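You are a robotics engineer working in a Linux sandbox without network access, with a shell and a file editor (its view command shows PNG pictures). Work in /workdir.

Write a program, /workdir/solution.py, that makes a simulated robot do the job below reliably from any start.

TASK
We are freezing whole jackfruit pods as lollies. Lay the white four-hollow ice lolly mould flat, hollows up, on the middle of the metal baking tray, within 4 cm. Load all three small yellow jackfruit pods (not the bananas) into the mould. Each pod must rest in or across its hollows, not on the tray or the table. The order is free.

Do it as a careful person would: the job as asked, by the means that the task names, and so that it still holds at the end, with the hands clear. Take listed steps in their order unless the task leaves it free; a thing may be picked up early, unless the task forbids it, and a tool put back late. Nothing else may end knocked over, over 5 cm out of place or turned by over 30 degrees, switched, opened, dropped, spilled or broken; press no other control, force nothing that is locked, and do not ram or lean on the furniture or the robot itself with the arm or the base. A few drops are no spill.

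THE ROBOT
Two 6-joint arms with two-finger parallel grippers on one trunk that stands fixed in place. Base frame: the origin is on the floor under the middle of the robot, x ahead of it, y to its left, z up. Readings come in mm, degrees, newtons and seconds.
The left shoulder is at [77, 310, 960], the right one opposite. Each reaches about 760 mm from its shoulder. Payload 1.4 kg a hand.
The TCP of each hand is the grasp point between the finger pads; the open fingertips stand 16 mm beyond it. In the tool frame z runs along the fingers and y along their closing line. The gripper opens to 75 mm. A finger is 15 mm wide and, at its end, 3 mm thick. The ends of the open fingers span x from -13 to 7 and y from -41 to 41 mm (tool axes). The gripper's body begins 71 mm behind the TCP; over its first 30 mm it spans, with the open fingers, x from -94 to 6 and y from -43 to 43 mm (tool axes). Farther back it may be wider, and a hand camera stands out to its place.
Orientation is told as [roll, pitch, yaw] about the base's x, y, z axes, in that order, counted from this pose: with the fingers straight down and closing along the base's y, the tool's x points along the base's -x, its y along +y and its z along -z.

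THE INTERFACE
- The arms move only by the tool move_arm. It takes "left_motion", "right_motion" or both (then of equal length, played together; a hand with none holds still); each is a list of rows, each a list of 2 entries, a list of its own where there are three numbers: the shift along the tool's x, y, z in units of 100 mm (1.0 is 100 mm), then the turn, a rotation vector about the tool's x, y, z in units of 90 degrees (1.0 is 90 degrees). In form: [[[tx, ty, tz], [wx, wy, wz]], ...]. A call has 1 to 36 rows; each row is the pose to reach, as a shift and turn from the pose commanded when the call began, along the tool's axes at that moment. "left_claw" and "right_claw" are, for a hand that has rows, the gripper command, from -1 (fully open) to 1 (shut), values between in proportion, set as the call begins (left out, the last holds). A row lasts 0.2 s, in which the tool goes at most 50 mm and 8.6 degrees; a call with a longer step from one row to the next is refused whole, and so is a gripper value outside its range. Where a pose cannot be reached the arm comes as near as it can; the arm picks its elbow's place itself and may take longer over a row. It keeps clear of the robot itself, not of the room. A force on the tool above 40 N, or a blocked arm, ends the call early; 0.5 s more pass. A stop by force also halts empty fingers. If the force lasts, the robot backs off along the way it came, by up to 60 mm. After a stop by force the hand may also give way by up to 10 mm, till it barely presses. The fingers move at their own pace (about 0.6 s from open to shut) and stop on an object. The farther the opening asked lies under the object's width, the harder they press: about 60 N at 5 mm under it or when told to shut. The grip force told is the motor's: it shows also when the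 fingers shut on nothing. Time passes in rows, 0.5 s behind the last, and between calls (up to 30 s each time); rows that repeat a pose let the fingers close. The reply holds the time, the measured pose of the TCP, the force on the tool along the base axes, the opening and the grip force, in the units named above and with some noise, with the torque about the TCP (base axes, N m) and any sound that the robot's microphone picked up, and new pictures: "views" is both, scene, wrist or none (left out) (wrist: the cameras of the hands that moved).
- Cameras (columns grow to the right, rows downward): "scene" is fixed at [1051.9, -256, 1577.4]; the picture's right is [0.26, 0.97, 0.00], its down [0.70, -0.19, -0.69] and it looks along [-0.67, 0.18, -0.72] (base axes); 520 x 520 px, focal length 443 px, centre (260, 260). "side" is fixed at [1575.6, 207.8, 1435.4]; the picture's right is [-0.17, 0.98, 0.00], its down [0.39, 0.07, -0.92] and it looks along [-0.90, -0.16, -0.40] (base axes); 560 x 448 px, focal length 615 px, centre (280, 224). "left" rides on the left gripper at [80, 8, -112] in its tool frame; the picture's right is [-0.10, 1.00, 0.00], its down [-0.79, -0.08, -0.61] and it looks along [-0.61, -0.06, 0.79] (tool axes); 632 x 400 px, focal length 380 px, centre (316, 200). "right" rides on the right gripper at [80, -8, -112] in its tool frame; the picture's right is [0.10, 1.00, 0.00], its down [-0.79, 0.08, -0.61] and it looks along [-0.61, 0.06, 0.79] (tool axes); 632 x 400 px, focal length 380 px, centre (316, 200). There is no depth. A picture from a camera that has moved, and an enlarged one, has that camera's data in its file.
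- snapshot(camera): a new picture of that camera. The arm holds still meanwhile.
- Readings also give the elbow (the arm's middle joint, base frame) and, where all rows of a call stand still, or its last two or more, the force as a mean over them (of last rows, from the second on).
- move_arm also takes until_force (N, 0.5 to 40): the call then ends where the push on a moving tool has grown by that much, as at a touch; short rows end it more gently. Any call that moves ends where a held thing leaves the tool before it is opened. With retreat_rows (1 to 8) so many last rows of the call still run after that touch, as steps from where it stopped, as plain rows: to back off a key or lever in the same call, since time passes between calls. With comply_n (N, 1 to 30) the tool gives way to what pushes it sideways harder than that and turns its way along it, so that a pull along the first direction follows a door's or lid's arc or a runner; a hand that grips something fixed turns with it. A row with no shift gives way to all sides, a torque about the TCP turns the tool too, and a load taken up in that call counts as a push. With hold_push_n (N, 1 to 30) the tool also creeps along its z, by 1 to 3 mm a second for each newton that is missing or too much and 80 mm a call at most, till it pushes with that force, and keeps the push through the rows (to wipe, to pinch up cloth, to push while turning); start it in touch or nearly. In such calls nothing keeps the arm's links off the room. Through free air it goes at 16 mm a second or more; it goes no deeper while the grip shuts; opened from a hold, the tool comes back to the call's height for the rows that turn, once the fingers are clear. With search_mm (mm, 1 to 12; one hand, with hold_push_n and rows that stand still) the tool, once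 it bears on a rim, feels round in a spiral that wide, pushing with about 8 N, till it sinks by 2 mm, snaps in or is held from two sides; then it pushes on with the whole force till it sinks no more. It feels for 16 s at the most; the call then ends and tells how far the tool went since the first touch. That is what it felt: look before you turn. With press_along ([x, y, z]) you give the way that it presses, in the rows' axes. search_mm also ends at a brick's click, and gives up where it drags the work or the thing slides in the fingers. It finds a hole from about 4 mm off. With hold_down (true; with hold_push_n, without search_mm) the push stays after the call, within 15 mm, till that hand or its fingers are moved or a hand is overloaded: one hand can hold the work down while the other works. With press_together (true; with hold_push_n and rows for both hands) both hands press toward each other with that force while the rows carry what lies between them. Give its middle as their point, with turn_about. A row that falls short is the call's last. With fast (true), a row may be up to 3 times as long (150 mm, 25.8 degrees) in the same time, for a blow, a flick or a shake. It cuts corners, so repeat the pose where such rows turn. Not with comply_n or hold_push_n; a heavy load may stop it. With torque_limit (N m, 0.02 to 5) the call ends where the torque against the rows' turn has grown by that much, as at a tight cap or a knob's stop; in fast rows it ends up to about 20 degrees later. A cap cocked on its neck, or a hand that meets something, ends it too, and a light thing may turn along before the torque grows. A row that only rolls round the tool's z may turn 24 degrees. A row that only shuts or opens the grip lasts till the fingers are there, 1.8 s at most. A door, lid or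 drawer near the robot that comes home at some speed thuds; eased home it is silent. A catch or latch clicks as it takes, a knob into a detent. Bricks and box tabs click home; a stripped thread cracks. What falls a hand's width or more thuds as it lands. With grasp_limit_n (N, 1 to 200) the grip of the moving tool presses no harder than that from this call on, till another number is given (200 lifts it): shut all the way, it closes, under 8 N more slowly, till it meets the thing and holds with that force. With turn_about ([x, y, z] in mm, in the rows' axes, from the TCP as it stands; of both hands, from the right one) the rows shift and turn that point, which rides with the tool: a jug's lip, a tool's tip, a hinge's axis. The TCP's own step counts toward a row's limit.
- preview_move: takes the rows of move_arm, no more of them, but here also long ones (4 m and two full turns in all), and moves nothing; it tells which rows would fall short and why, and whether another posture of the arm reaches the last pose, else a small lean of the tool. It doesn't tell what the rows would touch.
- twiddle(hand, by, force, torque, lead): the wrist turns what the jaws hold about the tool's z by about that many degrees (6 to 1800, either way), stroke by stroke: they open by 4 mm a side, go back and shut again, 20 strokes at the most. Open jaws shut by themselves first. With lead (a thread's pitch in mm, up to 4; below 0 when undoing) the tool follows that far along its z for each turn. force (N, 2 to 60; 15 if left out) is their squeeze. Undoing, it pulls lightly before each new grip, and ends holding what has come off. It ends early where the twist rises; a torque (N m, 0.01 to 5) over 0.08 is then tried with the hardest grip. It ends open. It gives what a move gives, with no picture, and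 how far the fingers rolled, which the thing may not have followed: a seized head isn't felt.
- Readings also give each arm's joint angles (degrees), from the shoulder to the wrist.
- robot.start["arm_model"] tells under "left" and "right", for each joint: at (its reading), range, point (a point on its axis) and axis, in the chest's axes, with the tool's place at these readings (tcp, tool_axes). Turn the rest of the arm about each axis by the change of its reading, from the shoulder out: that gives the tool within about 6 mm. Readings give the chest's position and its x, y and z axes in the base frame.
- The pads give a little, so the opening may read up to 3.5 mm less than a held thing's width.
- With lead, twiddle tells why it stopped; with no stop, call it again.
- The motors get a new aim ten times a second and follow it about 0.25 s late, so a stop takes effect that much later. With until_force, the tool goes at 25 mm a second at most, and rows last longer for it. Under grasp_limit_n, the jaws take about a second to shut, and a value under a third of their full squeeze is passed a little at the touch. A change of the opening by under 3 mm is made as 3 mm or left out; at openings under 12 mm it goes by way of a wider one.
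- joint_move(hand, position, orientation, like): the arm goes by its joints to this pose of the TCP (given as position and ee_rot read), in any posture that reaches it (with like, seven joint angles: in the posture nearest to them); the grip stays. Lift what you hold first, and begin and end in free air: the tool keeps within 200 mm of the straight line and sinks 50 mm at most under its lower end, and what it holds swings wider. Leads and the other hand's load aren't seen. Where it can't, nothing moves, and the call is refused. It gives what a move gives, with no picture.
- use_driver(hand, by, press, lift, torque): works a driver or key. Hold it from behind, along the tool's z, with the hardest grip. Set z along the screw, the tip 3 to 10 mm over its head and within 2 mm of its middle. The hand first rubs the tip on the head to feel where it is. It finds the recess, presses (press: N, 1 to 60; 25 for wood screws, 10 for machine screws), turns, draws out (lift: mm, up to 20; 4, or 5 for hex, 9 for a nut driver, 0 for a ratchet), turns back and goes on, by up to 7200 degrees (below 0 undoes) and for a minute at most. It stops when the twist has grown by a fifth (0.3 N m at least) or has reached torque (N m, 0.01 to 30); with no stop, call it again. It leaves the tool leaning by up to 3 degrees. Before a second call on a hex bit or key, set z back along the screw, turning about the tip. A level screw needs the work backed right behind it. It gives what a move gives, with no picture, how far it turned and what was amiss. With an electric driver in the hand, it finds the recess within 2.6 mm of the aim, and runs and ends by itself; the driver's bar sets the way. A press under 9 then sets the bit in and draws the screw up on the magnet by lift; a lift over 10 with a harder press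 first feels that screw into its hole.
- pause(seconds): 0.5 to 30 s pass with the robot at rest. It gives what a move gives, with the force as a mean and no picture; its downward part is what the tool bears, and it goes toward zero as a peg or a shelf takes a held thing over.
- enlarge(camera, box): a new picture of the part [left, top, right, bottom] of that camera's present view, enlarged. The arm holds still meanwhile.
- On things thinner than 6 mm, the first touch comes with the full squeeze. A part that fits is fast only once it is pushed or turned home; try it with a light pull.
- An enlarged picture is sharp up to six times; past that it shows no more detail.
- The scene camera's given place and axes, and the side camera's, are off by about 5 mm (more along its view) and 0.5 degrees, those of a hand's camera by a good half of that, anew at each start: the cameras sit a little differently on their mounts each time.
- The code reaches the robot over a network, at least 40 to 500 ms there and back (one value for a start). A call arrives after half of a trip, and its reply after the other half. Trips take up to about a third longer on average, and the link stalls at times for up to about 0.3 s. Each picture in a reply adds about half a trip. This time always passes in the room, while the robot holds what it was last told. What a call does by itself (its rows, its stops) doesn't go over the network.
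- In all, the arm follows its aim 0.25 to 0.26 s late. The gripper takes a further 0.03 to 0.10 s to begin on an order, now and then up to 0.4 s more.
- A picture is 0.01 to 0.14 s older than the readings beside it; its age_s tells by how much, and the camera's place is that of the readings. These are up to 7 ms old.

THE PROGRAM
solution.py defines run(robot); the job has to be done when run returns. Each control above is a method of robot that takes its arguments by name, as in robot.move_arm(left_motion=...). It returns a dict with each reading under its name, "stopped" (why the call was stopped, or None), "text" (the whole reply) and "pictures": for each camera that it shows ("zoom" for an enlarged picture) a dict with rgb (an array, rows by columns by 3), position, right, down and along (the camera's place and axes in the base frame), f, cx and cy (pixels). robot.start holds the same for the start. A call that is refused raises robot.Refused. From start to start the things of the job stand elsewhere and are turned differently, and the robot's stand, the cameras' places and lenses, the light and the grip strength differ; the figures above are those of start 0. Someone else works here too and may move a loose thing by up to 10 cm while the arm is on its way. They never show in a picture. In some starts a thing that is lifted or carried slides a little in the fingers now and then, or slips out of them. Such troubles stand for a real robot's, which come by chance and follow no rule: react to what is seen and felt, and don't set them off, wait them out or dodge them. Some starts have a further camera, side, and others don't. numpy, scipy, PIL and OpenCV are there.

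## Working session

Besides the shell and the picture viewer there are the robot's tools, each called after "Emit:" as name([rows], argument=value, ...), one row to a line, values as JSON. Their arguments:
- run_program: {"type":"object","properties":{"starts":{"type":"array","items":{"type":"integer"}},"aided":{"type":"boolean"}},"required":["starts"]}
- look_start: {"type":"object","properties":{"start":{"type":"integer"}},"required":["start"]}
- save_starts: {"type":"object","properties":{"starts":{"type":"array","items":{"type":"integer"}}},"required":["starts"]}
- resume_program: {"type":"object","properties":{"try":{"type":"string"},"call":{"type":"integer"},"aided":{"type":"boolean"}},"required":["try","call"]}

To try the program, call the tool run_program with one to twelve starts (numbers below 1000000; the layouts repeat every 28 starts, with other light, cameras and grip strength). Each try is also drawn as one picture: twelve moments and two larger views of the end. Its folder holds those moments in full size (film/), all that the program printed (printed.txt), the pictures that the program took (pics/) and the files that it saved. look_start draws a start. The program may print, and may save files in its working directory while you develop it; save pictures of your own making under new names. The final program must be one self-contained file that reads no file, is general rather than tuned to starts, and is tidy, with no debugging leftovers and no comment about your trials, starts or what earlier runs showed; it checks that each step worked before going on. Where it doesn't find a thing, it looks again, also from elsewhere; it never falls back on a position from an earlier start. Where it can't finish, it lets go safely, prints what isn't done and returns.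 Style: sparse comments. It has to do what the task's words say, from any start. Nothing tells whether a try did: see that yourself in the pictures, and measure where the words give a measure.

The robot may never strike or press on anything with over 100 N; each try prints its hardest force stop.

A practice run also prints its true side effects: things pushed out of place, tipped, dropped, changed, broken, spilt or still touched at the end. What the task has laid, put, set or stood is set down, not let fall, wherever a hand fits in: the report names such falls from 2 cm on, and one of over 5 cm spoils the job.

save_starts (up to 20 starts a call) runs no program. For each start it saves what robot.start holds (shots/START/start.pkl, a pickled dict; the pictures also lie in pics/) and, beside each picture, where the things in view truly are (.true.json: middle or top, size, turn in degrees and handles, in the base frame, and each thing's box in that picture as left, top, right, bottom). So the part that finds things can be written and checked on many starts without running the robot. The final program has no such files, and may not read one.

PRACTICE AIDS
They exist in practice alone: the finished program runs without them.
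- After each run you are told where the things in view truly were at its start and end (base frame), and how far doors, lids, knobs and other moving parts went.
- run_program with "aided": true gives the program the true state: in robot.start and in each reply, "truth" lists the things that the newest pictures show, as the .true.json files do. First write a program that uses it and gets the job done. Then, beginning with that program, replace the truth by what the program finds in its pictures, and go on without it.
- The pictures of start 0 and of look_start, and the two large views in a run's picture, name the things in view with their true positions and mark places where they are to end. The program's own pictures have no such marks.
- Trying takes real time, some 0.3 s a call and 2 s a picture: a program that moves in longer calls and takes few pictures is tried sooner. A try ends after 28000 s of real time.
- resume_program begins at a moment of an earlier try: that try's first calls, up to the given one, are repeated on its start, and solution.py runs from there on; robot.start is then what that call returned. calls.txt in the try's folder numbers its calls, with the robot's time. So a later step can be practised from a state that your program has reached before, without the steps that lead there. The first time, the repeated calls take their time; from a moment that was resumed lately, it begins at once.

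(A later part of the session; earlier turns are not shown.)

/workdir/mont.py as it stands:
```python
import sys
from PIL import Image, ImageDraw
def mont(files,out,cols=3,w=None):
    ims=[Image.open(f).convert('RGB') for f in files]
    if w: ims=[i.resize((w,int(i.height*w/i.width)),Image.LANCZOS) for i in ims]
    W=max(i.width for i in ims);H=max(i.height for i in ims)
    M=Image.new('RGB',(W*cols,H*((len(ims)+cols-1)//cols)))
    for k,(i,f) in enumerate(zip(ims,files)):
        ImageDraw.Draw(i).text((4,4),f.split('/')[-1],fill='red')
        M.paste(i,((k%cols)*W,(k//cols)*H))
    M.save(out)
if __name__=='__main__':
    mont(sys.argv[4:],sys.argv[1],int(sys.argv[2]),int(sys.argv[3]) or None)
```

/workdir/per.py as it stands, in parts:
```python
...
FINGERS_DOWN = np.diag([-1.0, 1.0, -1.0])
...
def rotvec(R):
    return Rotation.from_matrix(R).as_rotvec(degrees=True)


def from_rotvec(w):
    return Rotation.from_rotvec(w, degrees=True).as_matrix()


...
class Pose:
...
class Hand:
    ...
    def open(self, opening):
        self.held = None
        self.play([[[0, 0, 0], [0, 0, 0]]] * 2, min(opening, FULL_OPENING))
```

View /workdir/runs/006_start1/film.png

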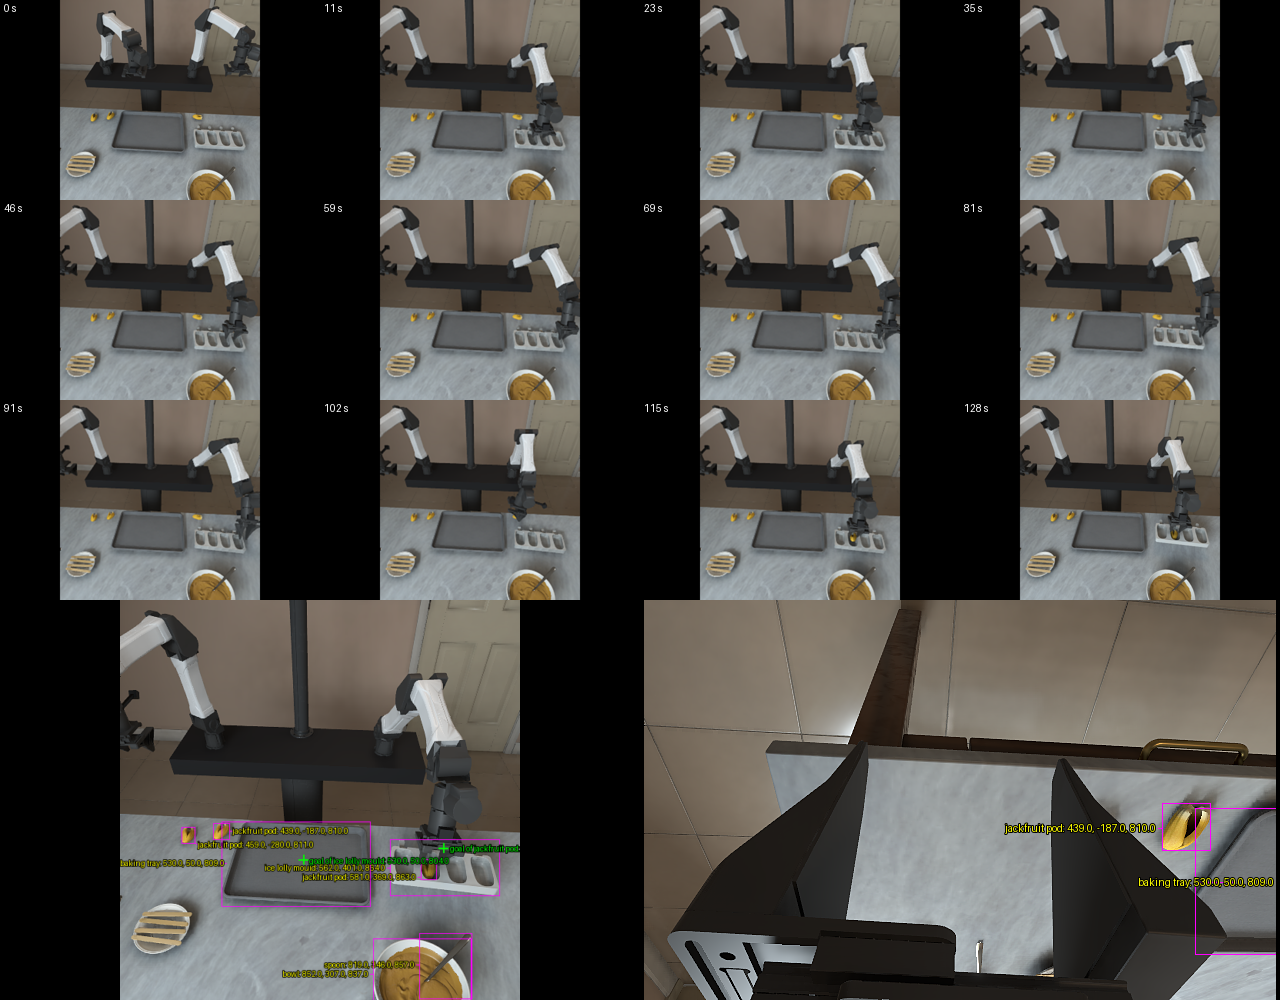

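```bash
cd /workdir; cat > t14.py <<'E'
from per import *
import pickle,sys
L=pickle.load(open(sys.argv[1]+'/log.pkl','rb')); h=sys.argv[2]
def rd(o): return Pose(np.array(o[h+'_position']),Rotation.from_euler('xyz',o[h+'_ee_rot'],degrees=True).as_matrix()@FINGERS_DOWN)
m=L[0][2]['arm_model'][h]; at=np.array(m['at']); pt=np.array(m['point'])+[0,0,960]; ax=np.array(m['axis']); T0=Pose(np.array(m['tcp'])+[0,0,960],np.array(m['tool_axes']).T)
J=[0,1,3,4,5,6]
def fk(q):
    T=Pose(np.zeros(3))
    for j,a in zip(J,q):
        R=from_rotvec(ax[j]*(a-at[j])); T=T@Pose(pt[j]-R@pt[j],R)
    return T@T0
def ik(T,q): return least_squares(lambda q:np.r_[fk(q).p-T.p,rotvec(fk(q).R@T.R.T)*3],q).x
c=rd(L[0][2]); c2=c; last=c; ql=at[J]
np.set_printoptions(linewidth=200,suppress=True,precision=1,formatter={'float':'{:5.1f}'.format})
for i,(n,k,o) in enumerate(L):
    if n=='move_arm' and h+'_motion' in k:
        s,w=map(np.array,k[h+'_motion'][-1]); c=c@Pose(s*100,from_rotvec(w*90))
        c2=Pose(c2.p+last.R@s*100,last.R@from_rotvec(w*90)@last.R.T@c2.R); r=rd(o); q=ik(r,np.array(o[h+'_joint angles'])[J]); qc=ik(c,q)
        print(i,'A',r.p-c.p,'B',r.p-c2.p,'dq',q-ql,'e',qc-q,'F',np.array(o[h+'_force']))
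        last=r; ql=q
E
python3 t14.py runs/006_start1 left | head -70; python3 - <<'E'
import pickle
L=pickle.load(open('/workdir/runs/006_start1/log.pkl','rb')); print(L[34][2]['text']); print(L[300][2]['text'])
E
```

```text
3 A [ -4.0   1.6   4.2] B [ -4.0   1.6   4.2] dq [ 32.9  39.0 -35.7 -22.3  -4.7  33.1] e [  0.2   0.9  -0.6  -0.5  -0.1   0.5] F [  2.3   0.9   1.1]
5 A [ -5.0   2.8   2.9] B [ -5.0   2.8   2.9] dq [  0.1   0.8  -0.2  -0.7  -0.0   0.5] e [  0.4   1.0  -0.9  -0.3  -0.1   0.5] F [  3.5   2.4   1.6]
10 A [ -3.5   3.9   2.7] B [ -3.3   3.8   2.8] dq [  0.2   5.4  -1.8  -2.0  -0.3   1.0] e [  0.4   1.2  -1.5   0.6  -0.2   0.5] F [ -6.3  -1.5  -0.9]
15 A [ -2.3   3.3   3.0] B [ -2.1   3.2   3.1] dq [  0.0  -0.0   0.0  -0.0   0.0   0.0] e [  0.3   1.1  -1.3   0.6  -0.3   0.5] F [ -2.2  -0.1   0.1]
20 A [  0.0   3.2   6.7] B [  0.0   2.8   6.8] dq [  0.1   1.8   3.4  -5.4  -0.0   0.1] e [  0.2   1.1  -0.5   0.1  -0.2   0.4] F [ -0.5   0.8   0.9]
22 A [  3.1   4.0   6.5] B [  3.1   3.6   6.7] dq [  0.0   0.3   0.1   0.0  -0.0   0.0] e [  0.2   0.7   0.0   0.4  -0.4   0.3] F [  1.2   0.9   2.5]
24 A [  3.5   2.4   4.0] B [  3.5   2.0   4.2] dq [  0.1   0.1   0.4   0.3  -0.3   0.1] e [  0.1   0.4   0.2   0.5  -0.2   0.1] F [  1.4   0.0   1.5]
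26 A [  2.5   1.1   0.8] B [  2.5   0.7   1.0] dq [ -0.0  -0.1   0.3  -0.0   0.1  -0.0] e [  0.0   0.1  -0.0   0.6  -0.2  -0.1] F [  2.4   1.4   0.7]
30 A [  0.5   2.2   2.5] B [  0.5   1.8   2.7] dq [ -0.1  -0.4   0.3   0.3   0.1  -0.2] e [  0.2   0.5  -0.3   0.3  -0.2   0.1] F [ 10.0   3.0   2.8]
34 A [ -5.5   0.3 -15.1] B [ -5.2   0.1 -14.8] dq [  0.0  -0.0  -4.2   7.1   0.1   0.1] e [  0.1  -1.4  -0.7   0.3  -0.3   0.0] F [  5.4   1.4  -3.4]
36 A [ -5.8   0.6 -16.8] B [ -6.1   0.3 -16.3] dq [ -0.1  -1.5  -1.2   0.2  -0.1  -0.0] e [  0.1  -1.8  -0.3  -0.3  -0.3  -0.0] F [ -8.5  -1.8  -3.2]
41 A [ -3.9  -0.0 -11.8] B [ -4.4  -0.2 -11.4] dq [  4.6  -2.4   3.2  -1.7   0.9   4.1] e [  0.2  -1.4   0.0  -0.4   0.5   0.3] F [  8.7   1.6  -0.3]
43 A [ -4.1  -0.5 -10.5] B [ -4.5  -0.7 -10.1] dq [  0.2  -0.0   0.5  -0.4   0.8   0.1] e [  0.1  -1.3   0.2  -0.7   0.3   0.5] F [  6.5   1.9  -0.2]
45 A [ -4.6  -1.5  -3.8] B [ -5.3  -1.7  -3.3] dq [ -4.6   0.2  -1.9   0.9  -1.2  -3.6] e [ -0.1   0.2  -1.2   0.1  -0.2  -0.3] F [ -6.3  -1.4  -3.2]
47 A [ -4.0  -1.0  -1.8] B [ -4.6  -1.2  -1.2] dq [ -0.3   1.6  -1.5   0.7  -0.3  -0.3] e [ -0.1   0.4  -1.1   0.1  -0.4  -0.6] F [ -0.4  -0.2   0.4]
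51 A [ -0.7  -0.3   3.4] B [ -0.9  -0.6   4.0] dq [  0.0   2.4   3.5  -6.2   0.0  -0.1] e [ -0.1   0.1   0.7  -1.0  -0.5  -0.5] F [ -0.2  -0.9   0.1]
53 A [  0.6  -0.3   3.4] B [  0.4  -0.6   4.0] dq [  0.1  -0.1   0.3  -0.6   0.1  -0.2] e [ -0.2   0.2   0.4  -0.5  -0.5  -0.3] F [  1.2   0.0   1.7]
54 A [ -1.2  -0.7 -10.6] B [ -1.3  -0.7 -10.0] dq [ -0.0  -1.2  -5.9   8.0   0.0   0.0] e [ -0.2  -1.0  -0.5   0.6  -0.5  -0.4] F [ -1.6  -1.1  -3.3]
56 A [  0.6  -0.9  -7.6] B [  0.3  -0.8  -7.1] dq [ -0.1  -1.1  -0.2   1.1  -0.6  -0.4] e [ -0.2  -1.2   0.5   0.0  -0.3  -0.1] F [  4.6   1.3  -1.2]
61 A [ -2.3   0.5  -6.2] B [ -2.4   0.6  -5.7] dq [ -8.2  -4.6  13.0 -17.7  -5.7  -5.6] e [  0.0  -0.7   0.1  -0.4  -0.4  -0.2] F [  6.3   1.8   0.0]
63 A [ -2.3   1.3  -3.5] B [ -2.4   1.4  -3.0] dq [  0.1  -0.1   0.5  -0.8  -0.0   0.0] e [  0.2  -0.5   0.3  -0.6  -0.1  -0.2] F [  3.5   1.3   1.1]
68 A [ -1.5   1.5  -4.0] B [ -1.6   1.6  -3.5] dq [  0.3   0.1   0.2  -0.6   0.1  -0.0] e [  0.2  -0.5   0.1  -0.1  -0.2  -0.2] F [ -0.4   0.4  -1.4]
73 A [  1.7   3.7   9.1] B [  1.9   3.8   9.6] dq [  0.0   1.2   2.8  -5.2   0.1   0.0] e [  0.3   0.6   0.9  -0.8  -0.3  -0.2] F [  1.1   1.4   1.8]
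75 A [  2.4   4.9   7.1] B [  2.4   5.0   7.6] dq [  0.1   1.7   0.7  -0.8  -0.0  -0.0] e [  0.4   0.3   1.0  -0.6  -0.1  -0.3] F [ -1.5  -0.9   1.0]
77 A [ -0.1   2.6   1.7] B [ -0.1   2.7   2.3] dq [  0.2  -0.1   0.9  -0.3  -0.0  -0.0] e [  0.3   0.1   0.1  -0.1   0.1  -0.2] F [  2.6   1.8   1.1]
79 A [ -1.1   1.1  -1.4] B [ -1.0   1.2  -0.8] dq [  0.0   0.1  -0.7   0.5   0.1  -0.1] e [  0.2  -0.2   0.0  -0.1   0.2  -0.1] F [ -3.4  -0.1   0.3]
83 A [ -0.2   2.5   1.9] B [ -0.1   2.6   2.5] dq [  0.0  -0.2  -0.4   0.4   0.4  -0.1] e [  0.2   0.0   0.5  -0.5  -0.1   0.0] F [ -0.8   0.4   0.3]
87 A [ -6.9   0.0 -16.6] B [ -6.9   0.2 -16.0] dq [  0.1  -1.2  -2.7   5.9   0.1  -0.1] e [  0.3  -1.3  -1.2   0.5   0.1  -0.1] F [ -0.5   0.0  -4.5]
89 A [ -5.5   0.7 -17.1] B [ -6.1   0.6 -16.3] dq [  0.0  -1.0  -1.9   1.0   0.2  -0.1] e [  0.2  -1.6  -0.6   0.1  -0.2   0.1] F [  1.2   0.8  -4.5]
94 A [ -3.0   2.4  -8.8] B [ -3.6   2.3  -8.3] dq [  4.5  -3.1   3.7  -1.5   1.9   3.7] e [  0.4  -1.5   1.0  -1.3   0.2   0.4] F [  9.8   2.2  -1.2]
96 A [ -5.6   1.3 -11.5] B [ -6.0   1.3 -11.1] dq [  0.2  -0.3   2.7  -1.9   0.1   0.5] e [  0.3  -1.4   0.3  -1.1   0.2   0.6] F [  5.7   1.7  -2.8]
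98 A [ -7.7   0.2 -14.0] B [ -8.2   0.2 -13.5] dq [ -0.0  -0.0  -0.0  -0.0  -0.0   0.2] e [  0.3  -1.3  -0.4  -0.9   0.2   0.6] F [ -3.0  -0.6  -3.2]
100 A [ -7.2  -0.1 -13.1] B [ -7.8  -0.2 -12.5] dq [  0.1   0.0  -0.7   0.3   0.4   0.2] e [  0.1  -1.2  -0.3  -0.9  -0.2   0.4] F [  6.6   2.4  -1.8]
102 A [ -2.8   0.8   2.0] B [ -3.5   0.8   2.7] dq [ -4.4   0.8  -4.5   1.8  -1.6  -3.7] e [ -0.2   0.7  -0.8   0.0  -1.1   0.0] F [ -1.6  -0.9  -1.2]
104 A [ -4.0  -1.9  -1.2] B [ -4.6  -2.2  -0.5] dq [ -0.2   2.4  -0.4   1.1  -1.2  -0.4] e [ -0.3   0.5  -1.0  -0.0  -1.0  -0.2] F [ -0.4  -0.6   0.3]
106 A [ -5.0  -1.0  -2.8] B [ -5.7  -1.3  -2.1] dq [ -0.4   0.2  -0.8   0.6  -0.1  -0.3] e [ -0.1   0.1  -0.4  -0.8  -0.7  -0.1] F [ -7.2  -3.9  -2.2]
110 A [ -2.4   0.2   2.6] B [ -2.2  -0.2   3.3] dq [  0.0   2.7   3.4  -6.6   0.0   0.0] e [ -0.1   0.2   0.4  -1.3  -0.7  -0.0] F [ -0.2  -0.6   0.4]
112 A [  0.2   0.2   2.4] B [  0.4  -0.2   3.1] dq [  0.0   0.0   0.2  -0.9  -0.2  -0.0] e [ -0.2   0.2   0.2  -0.3  -0.5  -0.0] F [ -0.2  -0.5   1.4]
113 A [ -2.2  -1.6  -9.2] B [ -2.1  -1.6  -8.5] dq [ -0.0  -2.3  -4.7   8.2  -0.1   0.0] e [ -0.2  -0.8  -0.5   0.3  -0.5  -0.1] F [ -0.7   0.6  -3.0]
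115 A [  0.4  -1.6  -4.7] B [  0.4  -1.6  -4.1] dq [  0.1  -1.6   0.3   0.1   0.2   0.0] e [ -0.2  -0.4  -0.3   0.5  -0.2  -0.0] F [  6.1   2.3  -0.2]
120 A [  1.2  -0.2   3.4] B [  1.1  -0.2   4.0] dq [ -6.2   6.6 -10.5   4.1  -2.9  -4.7] e [ -0.2   0.4  -0.0   0.2  -0.4  -0.5] F [-10.2  -4.8  -1.4]
122 A [  2.6   1.3   6.6] B [  2.4   1.3   7.3] dq [ -0.1   0.9   0.3  -0.1  -0.0  -0.5] e [ -0.0   0.5   0.4   0.1  -0.2  -0.4] F [  5.7   3.0   1.5]
124 A [  2.7   1.0   6.4] B [  2.5   0.9   7.0] dq [  0.1   0.4  -0.0   0.3  -0.0  -0.0] e [ -0.0   0.3   0.8  -0.3  -0.0  -0.3] F [ -2.5  -0.9   1.1]
129 A [  1.9   1.5   6.3] B [  1.6   1.5   7.0] dq [  0.1   0.0   0.1  -0.1   0.0   0.1] e [  0.1   0.4   0.6  -0.3  -0.1  -0.3] F [ -5.2  -2.5  -0.1]
134 A [  0.8   2.6   7.5] B [  0.2   2.5   8.2] dq [ -0.1   1.4   4.5  -6.1  -0.1  -0.1] e [  0.2   0.8   0.1  -0.1  -0.0  -0.3] F [ -4.2  -1.9   1.8]
136 A [ -1.3   2.0   4.9] B [ -1.9   1.9   5.6] dq [  0.2   0.5  -0.2   0.1   0.1   0.0] e [  0.3   0.6   0.0  -0.5   0.0  -0.1] F [ -2.7   0.3   0.5]
138 A [ -1.8   2.0   2.2] B [ -2.4   1.9   2.8] dq [ -0.0   0.1   0.0  -0.5  -0.1  -0.0] e [  0.3   0.3  -0.1  -0.3   0.2   0.0] F [ -5.0  -2.9   0.2]
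140 A [ -1.0   1.9   0.6] B [ -1.5   1.7   1.3] dq [  0.2   0.1  -0.4   0.2   0.4   0.1] e [  0.2  -0.0   0.2  -0.3  -0.1   0.1] F [ -4.9  -1.5  -0.6]
144 A [ -0.4   1.0   1.2] B [ -0.9   0.8   1.9] dq [ -0.0  -0.0  -0.0  -0.0  -0.3   0.6] e [  0.2  -0.0   0.3  -0.3   0.3  -0.5] F [ -1.7   0.1   0.6]
148 A [ -5.2   1.6 -14.6] B [ -5.8   1.0 -14.0] dq [ -0.1  -0.7  -3.6   5.7   0.1  -0.0] e [  0.4  -1.1  -0.9   0.6   0.1   0.1] F [  1.7   1.1  -4.1]
150 A [ -5.4   1.9 -15.0] B [ -6.3   1.1 -14.3] dq [  0.2  -1.1  -1.5   1.6   0.5  -0.1] e [  0.2  -1.3  -0.5   0.0  -0.5   0.3] F [ -0.6   1.8  -2.8]
155 A [ -2.3   2.4  -9.7] B [ -3.4   1.7  -9.1] dq [  4.3  -4.2   6.6  -3.3   1.9   3.6] e [  0.2  -1.7   1.2  -1.2  -0.3   0.5] F [  2.7   0.3  -2.2]
157 A [ -3.6   0.9 -11.6] B [ -4.5   0.2 -11.1] dq [  0.1  -0.5   2.4  -1.7   0.1   0.3] e [ -0.1  -1.7   0.9  -1.2  -0.9   0.7] F [ -1.1  -1.0  -1.0]
159 A [ -0.8   4.9   2.8] B [ -1.9   4.2   3.1] dq [ -4.5   2.6  -7.6   3.6  -1.6  -3.5] e [  0.0   0.1   0.5  -0.4  -1.5   0.3] F [ -5.6  -2.1  -1.4]
161 A [ -2.8   4.2  -1.6] B [ -3.9   3.2  -1.3] dq [ -0.2   2.1  -0.5   0.8  -1.5  -0.4] e [  0.2  -0.1   0.1  -0.3  -1.0   0.4] F [ -1.5  -0.9  -0.6]
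163 A [ -4.4   1.7  -6.1] B [ -5.5   0.8  -5.8] dq [  0.2   0.0  -0.1   0.1   0.1   0.0] e [  0.1  -0.4  -0.3  -0.4  -0.7   0.5] F [ -6.8  -3.3  -2.2]
165 A [ -5.8   0.8  -9.5] B [ -7.0  -0.1  -9.2] dq [ -0.1   0.0  -0.3   0.2   0.3  -0.0] e [  0.1  -0.7  -0.3  -0.6  -0.6   0.6] F [ -1.7  -0.7  -1.2]
169 A [ -0.8   1.6  10.5] B [ -0.9   0.6  10.8] dq [  0.1   0.8   3.4  -5.8  -0.3   0.3] e [  0.1   0.7   1.1  -1.9  -0.2   0.4] F [  5.1   3.5   0.7]
171 A [  0.6   2.8   9.4] B [  0.5   1.8   9.7] dq [ -0.1   0.2   0.0  -0.6  -0.2  -0.0] e [  0.2   0.6   1.1  -1.3  -0.1   0.4] F [  0.6   1.9   0.9]
172 A [ -4.1  -0.1 -11.5] B [ -3.9  -0.8 -11.2] dq [  0.0  -1.1  -4.7   7.7   0.0  -0.0] e [  0.1  -1.0  -0.5  -0.0  -0.1   0.3] F [  0.2   0.1  -2.4]
177 A [  0.7  -1.0  -8.1] B [  1.2  -1.6  -7.8] dq [ -1.7  -9.1  24.6 -29.2  -5.9   1.2] e [ -0.3  -1.1   0.5  -0.1  -0.7  -0.0] F [  7.2   3.3  -1.3]
179 A [  1.4  -1.3  -6.9] B [  1.9  -1.8  -6.6] dq [ -0.5  -0.9   0.8   0.1  -0.4  -0.3] e [ -0.3  -1.0   0.3   0.3  -0.5  -0.5] F [  4.5   2.4  -2.5]
184 A [  1.0  -2.1  -6.7] B [  1.5  -2.6  -6.4] dq [ -0.0   0.0   0.1  -0.1  -0.0  -0.2] e [ -0.4  -0.9   0.2   0.1  -0.7  -0.4] F [  3.1   0.5  -0.9]
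189 A [  3.5  -0.1   8.3] B [  4.4  -0.7   8.6] dq [ -0.1   1.7   2.0  -4.8  -0.1  -0.0] e [ -0.4   0.6   0.7  -0.6  -0.6  -0.2] F [  1.0   0.3   2.7]
191 A [  2.2  -1.0   6.1] B [  3.0  -1.7   6.4] dq [ -0.1   1.7   0.9  -1.1  -0.4  -0.3] e [ -0.2   0.7  -0.0  -0.0  -0.2  -0.2] F [  1.1  -0.3   1.8]
193 A [  0.7  -2.0   3.8] B [  1.5  -2.7   4.1] dq [  0.0   0.0  -0.1   0.1   0.1  -0.1] e [ -0.2   0.7  -0.6   0.5   0.2  -0.0] F [ -3.5  -2.2   0.8]
195 A [  1.3  -1.6   4.2] B [  2.2  -2.3   4.5] dq [  0.0   0.1  -0.8   0.5   0.2   0.2] e [ -0.1   0.6  -0.5   0.5   0.4  -0.0] F [ -4.7  -2.8   0.9]
199 A [  1.3  -2.4   4.8] B [  2.2  -3.1   5.1] dq [ -0.0  -0.1   0.2  -0.2  -0.3   0.1] e [ -0.1   0.8  -0.7   0.7   0.7  -0.1] F [ -2.9  -2.1   0.8]
203 A [ -6.8  -3.8 -16.4] B [ -5.3  -4.6 -16.2] dq [  0.0  -1.7  -2.2   6.4   0.7  -0.3] e [ -0.2  -1.0  -1.3   0.3  -0.5   0.2] F [ -0.2  -0.5  -4.5]
205 A [ -7.0  -1.5 -16.8] B [ -6.2  -2.5 -16.3] dq [ -0.1  -1.6  -1.1   0.5  -0.1  -0.0] e [ -0.2  -1.1  -0.8  -0.4  -1.1   0.5] F [  5.4   2.4  -2.9]
time: 16.7
left_position: [538.3, 395.2, 840.1]
left_ee_rot: [-1.9, -14.4, 1.3]
left_force: [5.4, 1.4, -3.4]
left_wrist_torque: [0.03, -0.01, 0.0]
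left_opening: 18.9
left_finger_force: 17.3
left_joint angles: [-11.9, 50.5, 0.0, 63.3, 52.3, 85.5, -10.3]
left_elbow: [278.8, 346.1, 1128.0]
right_position: [270.8, -450.8, 980.2]
right_ee_rot: [-0.6, -0.2, 0.0]
right_force: [-2.1, 1.8, -0.9]
right_wrist_torque: [-0.09, 0.0, -0.01]
right_opening: 75.0
right_finger_force: 0.0
right_joint angles: [-30.4, 4.8, 0.0, 99.6, 75.2, 90.4, -30.4]
right_elbow: [96.1, -321.0, 1222.9]
left joints allow a turn about the tool's z of: [110.0, -130.0]
chest position: [-0.0, -0.1, 960.0]
chest axes: [[1.0, 0.0, 0.0], [0.0, 1.0, 0.0], [0.0, 0.0, 1.0]]
time: 126.3
left_position: [568.9, 370.1, 834.7]
left_ee_rot: [-1.9, -22.7, -2.3]
left_force: [-5.8, -1.0, -0.3]
left_mean force: [-5.93, -1.02, -0.56]
left_wrist_torque: [-0.01, -0.02, 0.04]
left_opening: 37.5
left_finger_force: 0.0
left_joint angles: [-8.9, 48.9, 0.0, 68.5, 40.6, 83.9, -10.5]
left_elbow: [276.0, 334.1, 1132.9]
right_position: [271.6, -451.2, 980.4]
right_ee_rot: [-0.4, -0.3, 0.0]
right_force: [-0.8, 0.6, -0.5]
right_mean force: [-0.52, 0.52, -0.19]
right_wrist_torque: [-0.07, 0.01, 0.01]
right_opening: 75.0
right_finger_force: 0.1
right_joint angles: [-30.5, 5.0, 0.0, 99.2, 75.3, 90.2, -30.5]
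right_elbow: [97.0, -322.0, 1223.0]
left joints allow a turn about the tool's z of: [110.0, -130.0]
chest position: [-0.0, -0.1, 960.0]
chest axes: [[1.0, 0.0, 0.0], [0.0, 1.0, 0.0], [0.0, 0.0, 1.0]]
```

```bash
cd /workdir; python3 - <<'E'
import pickle,glob,re,collections
C=collections.Counter()
for f in sorted(glob.glob('runs/*/log.pkl')):
    for e in pickle.load(open(f,'rb')):
        o=e[-1]
        if isinstance(o,dict):
            for l in o['text'].split('\n'):
                if not re.match(r'(time|left_|right_|chest|left joints|right joints)',l): C[(f[5:8],l[:260],str(o.get('stopped'))[:100],tuple(k for k in o if not re.match('time|left_|right_|chest|text|pictures|truth|stopped',k)))]+=1
for k,v in list(C.items())[:30]: print(v,k)
E
python3 mont.py v/a.png 3 632 runs/006_start1/pics/{015,021,153,167,171,174}_left.png
```

```text
1 ('003', '3.47 times; it has an f, cx and cy of its own', 'None', ('3.47 times; it has an f, cx and cy of its own',))
1 ('003', '3.73 times; it has an f, cx and cy of its own', 'None', ('3.73 times; it has an f, cx and cy of its own',))
1 ('003', 'left hand out of reach, approached as far as the arm can: row 7 (row 7: joint 4 at its end (1 is at the shoulder); short by 36.0 mm and 0.0 degrees)', 'None', ('left hand out of reach, approached as far as the arm can', "left joints allow a turn about the tool's z of"))
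1 ('003', 'left hand out of reach, approached as far as the arm can: row 1 (row 1: joint 4 at its end (1 is at the shoulder); short by 31.0 mm and 1.0 degrees)', 'None', ('left hand out of reach, approached as far as the arm can', "left joints allow a turn about the tool's z of"))
1 ('003', 'left hand out of reach, approached as far as the arm can: row 2 (row 2: joint 4 at its end (1 is at the shoulder); short by 3.0 mm and 4.0 degrees)', 'None', ('left hand out of reach, approached as far as the arm can', "left joints allow a turn about the tool's z of"))
1 ('003', 'left hand out of reach, approached as far as the arm can: row 1 (row 1: joint 4 at its end (1 is at the shoulder); short by 3.0 mm and 5.0 degrees)', 'None', ('left hand out of reach, approached as far as the arm can', "left joints allow a turn about the tool's z of"))
1 ('003', '2.22 times; it has an f, cx and cy of its own', 'None', ('2.22 times; it has an f, cx and cy of its own',))
1 ('003', 'taken', 'None', ('taken',))
2 ('004', '3.73 times; it has an f, cx and cy of its own', 'None', ('3.73 times; it has an f, cx and cy of its own',))
2 ('004', '4.48 times; it has an f, cx and cy of its own', 'None', ('4.48 times; it has an f, cx and cy of its own',))
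2 ('004', '2.80 times; it has an f, cx and cy of its own', 'None', ('2.80 times; it has an f, cx and cy of its own',))
1 ('004', 'left hand out of reach, approached as far as the arm can: row 8 (row 8: the arm is stretched; short by 7.0 mm and 1.0 degrees)', 'None', ('left hand out of reach, approached as far as the arm can', "left joints allow a turn about the tool's z of"))
1 ('004', 'left hand out of reach, approached as far as the arm can: row 1 (row 1: the arm is stretched; short by 13.0 mm and 1.0 degrees)', 'None', ('left hand out of reach, approached as far as the arm can', "left joints allow a turn about the tool's z of"))
1 ('005', '2.23 times; it has an f, cx and cy of its own', 'None', ('2.23 times; it has an f, cx and cy of its own',))
1 ('005', '3.21 times; it has an f, cx and cy of its own', 'None', ('3.21 times; it has an f, cx and cy of its own',))
1 ('005', '1.81 times; it has an f, cx and cy of its own', 'None', ('1.81 times; it has an f, cx and cy of its own',))
1 ('005', '3.50 times; it has an f, cx and cy of its own', 'None', ('3.50 times; it has an f, cx and cy of its own',))
2 ('005', '2.16 times; it has an f, cx and cy of its own', 'None', ('2.16 times; it has an f, cx and cy of its own',))
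1 ('005', '2.59 times; it has an f, cx and cy of its own', 'None', ('2.59 times; it has an f, cx and cy of its own',))
1 ('005', '2.02 times; it has an f, cx and cy of its own', 'None', ('2.02 times; it has an f, cx and cy of its own',))
1 ('005', '2.86 times; it has an f, cx and cy of its own', 'None', ('2.86 times; it has an f, cx and cy of its own',))
1 ('005', '2.06 times; it has an f, cx and cy of its own', 'None', ('2.06 times; it has an f, cx and cy of its own',))
1 ('005', '4.13 times; it has an f, cx and cy of its own', 'None', ('4.13 times; it has an f, cx and cy of its own',))
1 ('005', '2.27 times; it has an f, cx and cy of its own', 'None', ('2.27 times; it has an f, cx and cy of its own',))
1 ('005', '2.65 times; it has an f, cx and cy of its own', 'None', ('2.65 times; it has an f, cx and cy of its own',))
1 ('005', '2.43 times; it has an f, cx and cy of its own', 'None', ('2.43 times; it has an f, cx and cy of its own',))
1 ('005', '3.44 times; it has an f, cx and cy of its own', 'None', ('3.44 times; it has an f, cx and cy of its own',))
1 ('005', '1.89 times; it has an f, cx and cy of its own', 'None', ('1.89 times; it has an f, cx and cy of its own',))
1 ('005', '2.71 times; it has an f, cx and cy of its own', 'None', ('2.71 times; it has an f, cx and cy of its own',))
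1 ('005', '2.07 times; it has an f, cx and cy of its own', 'None', ('2.07 times; it has an f, cx and cy of its own',))
```

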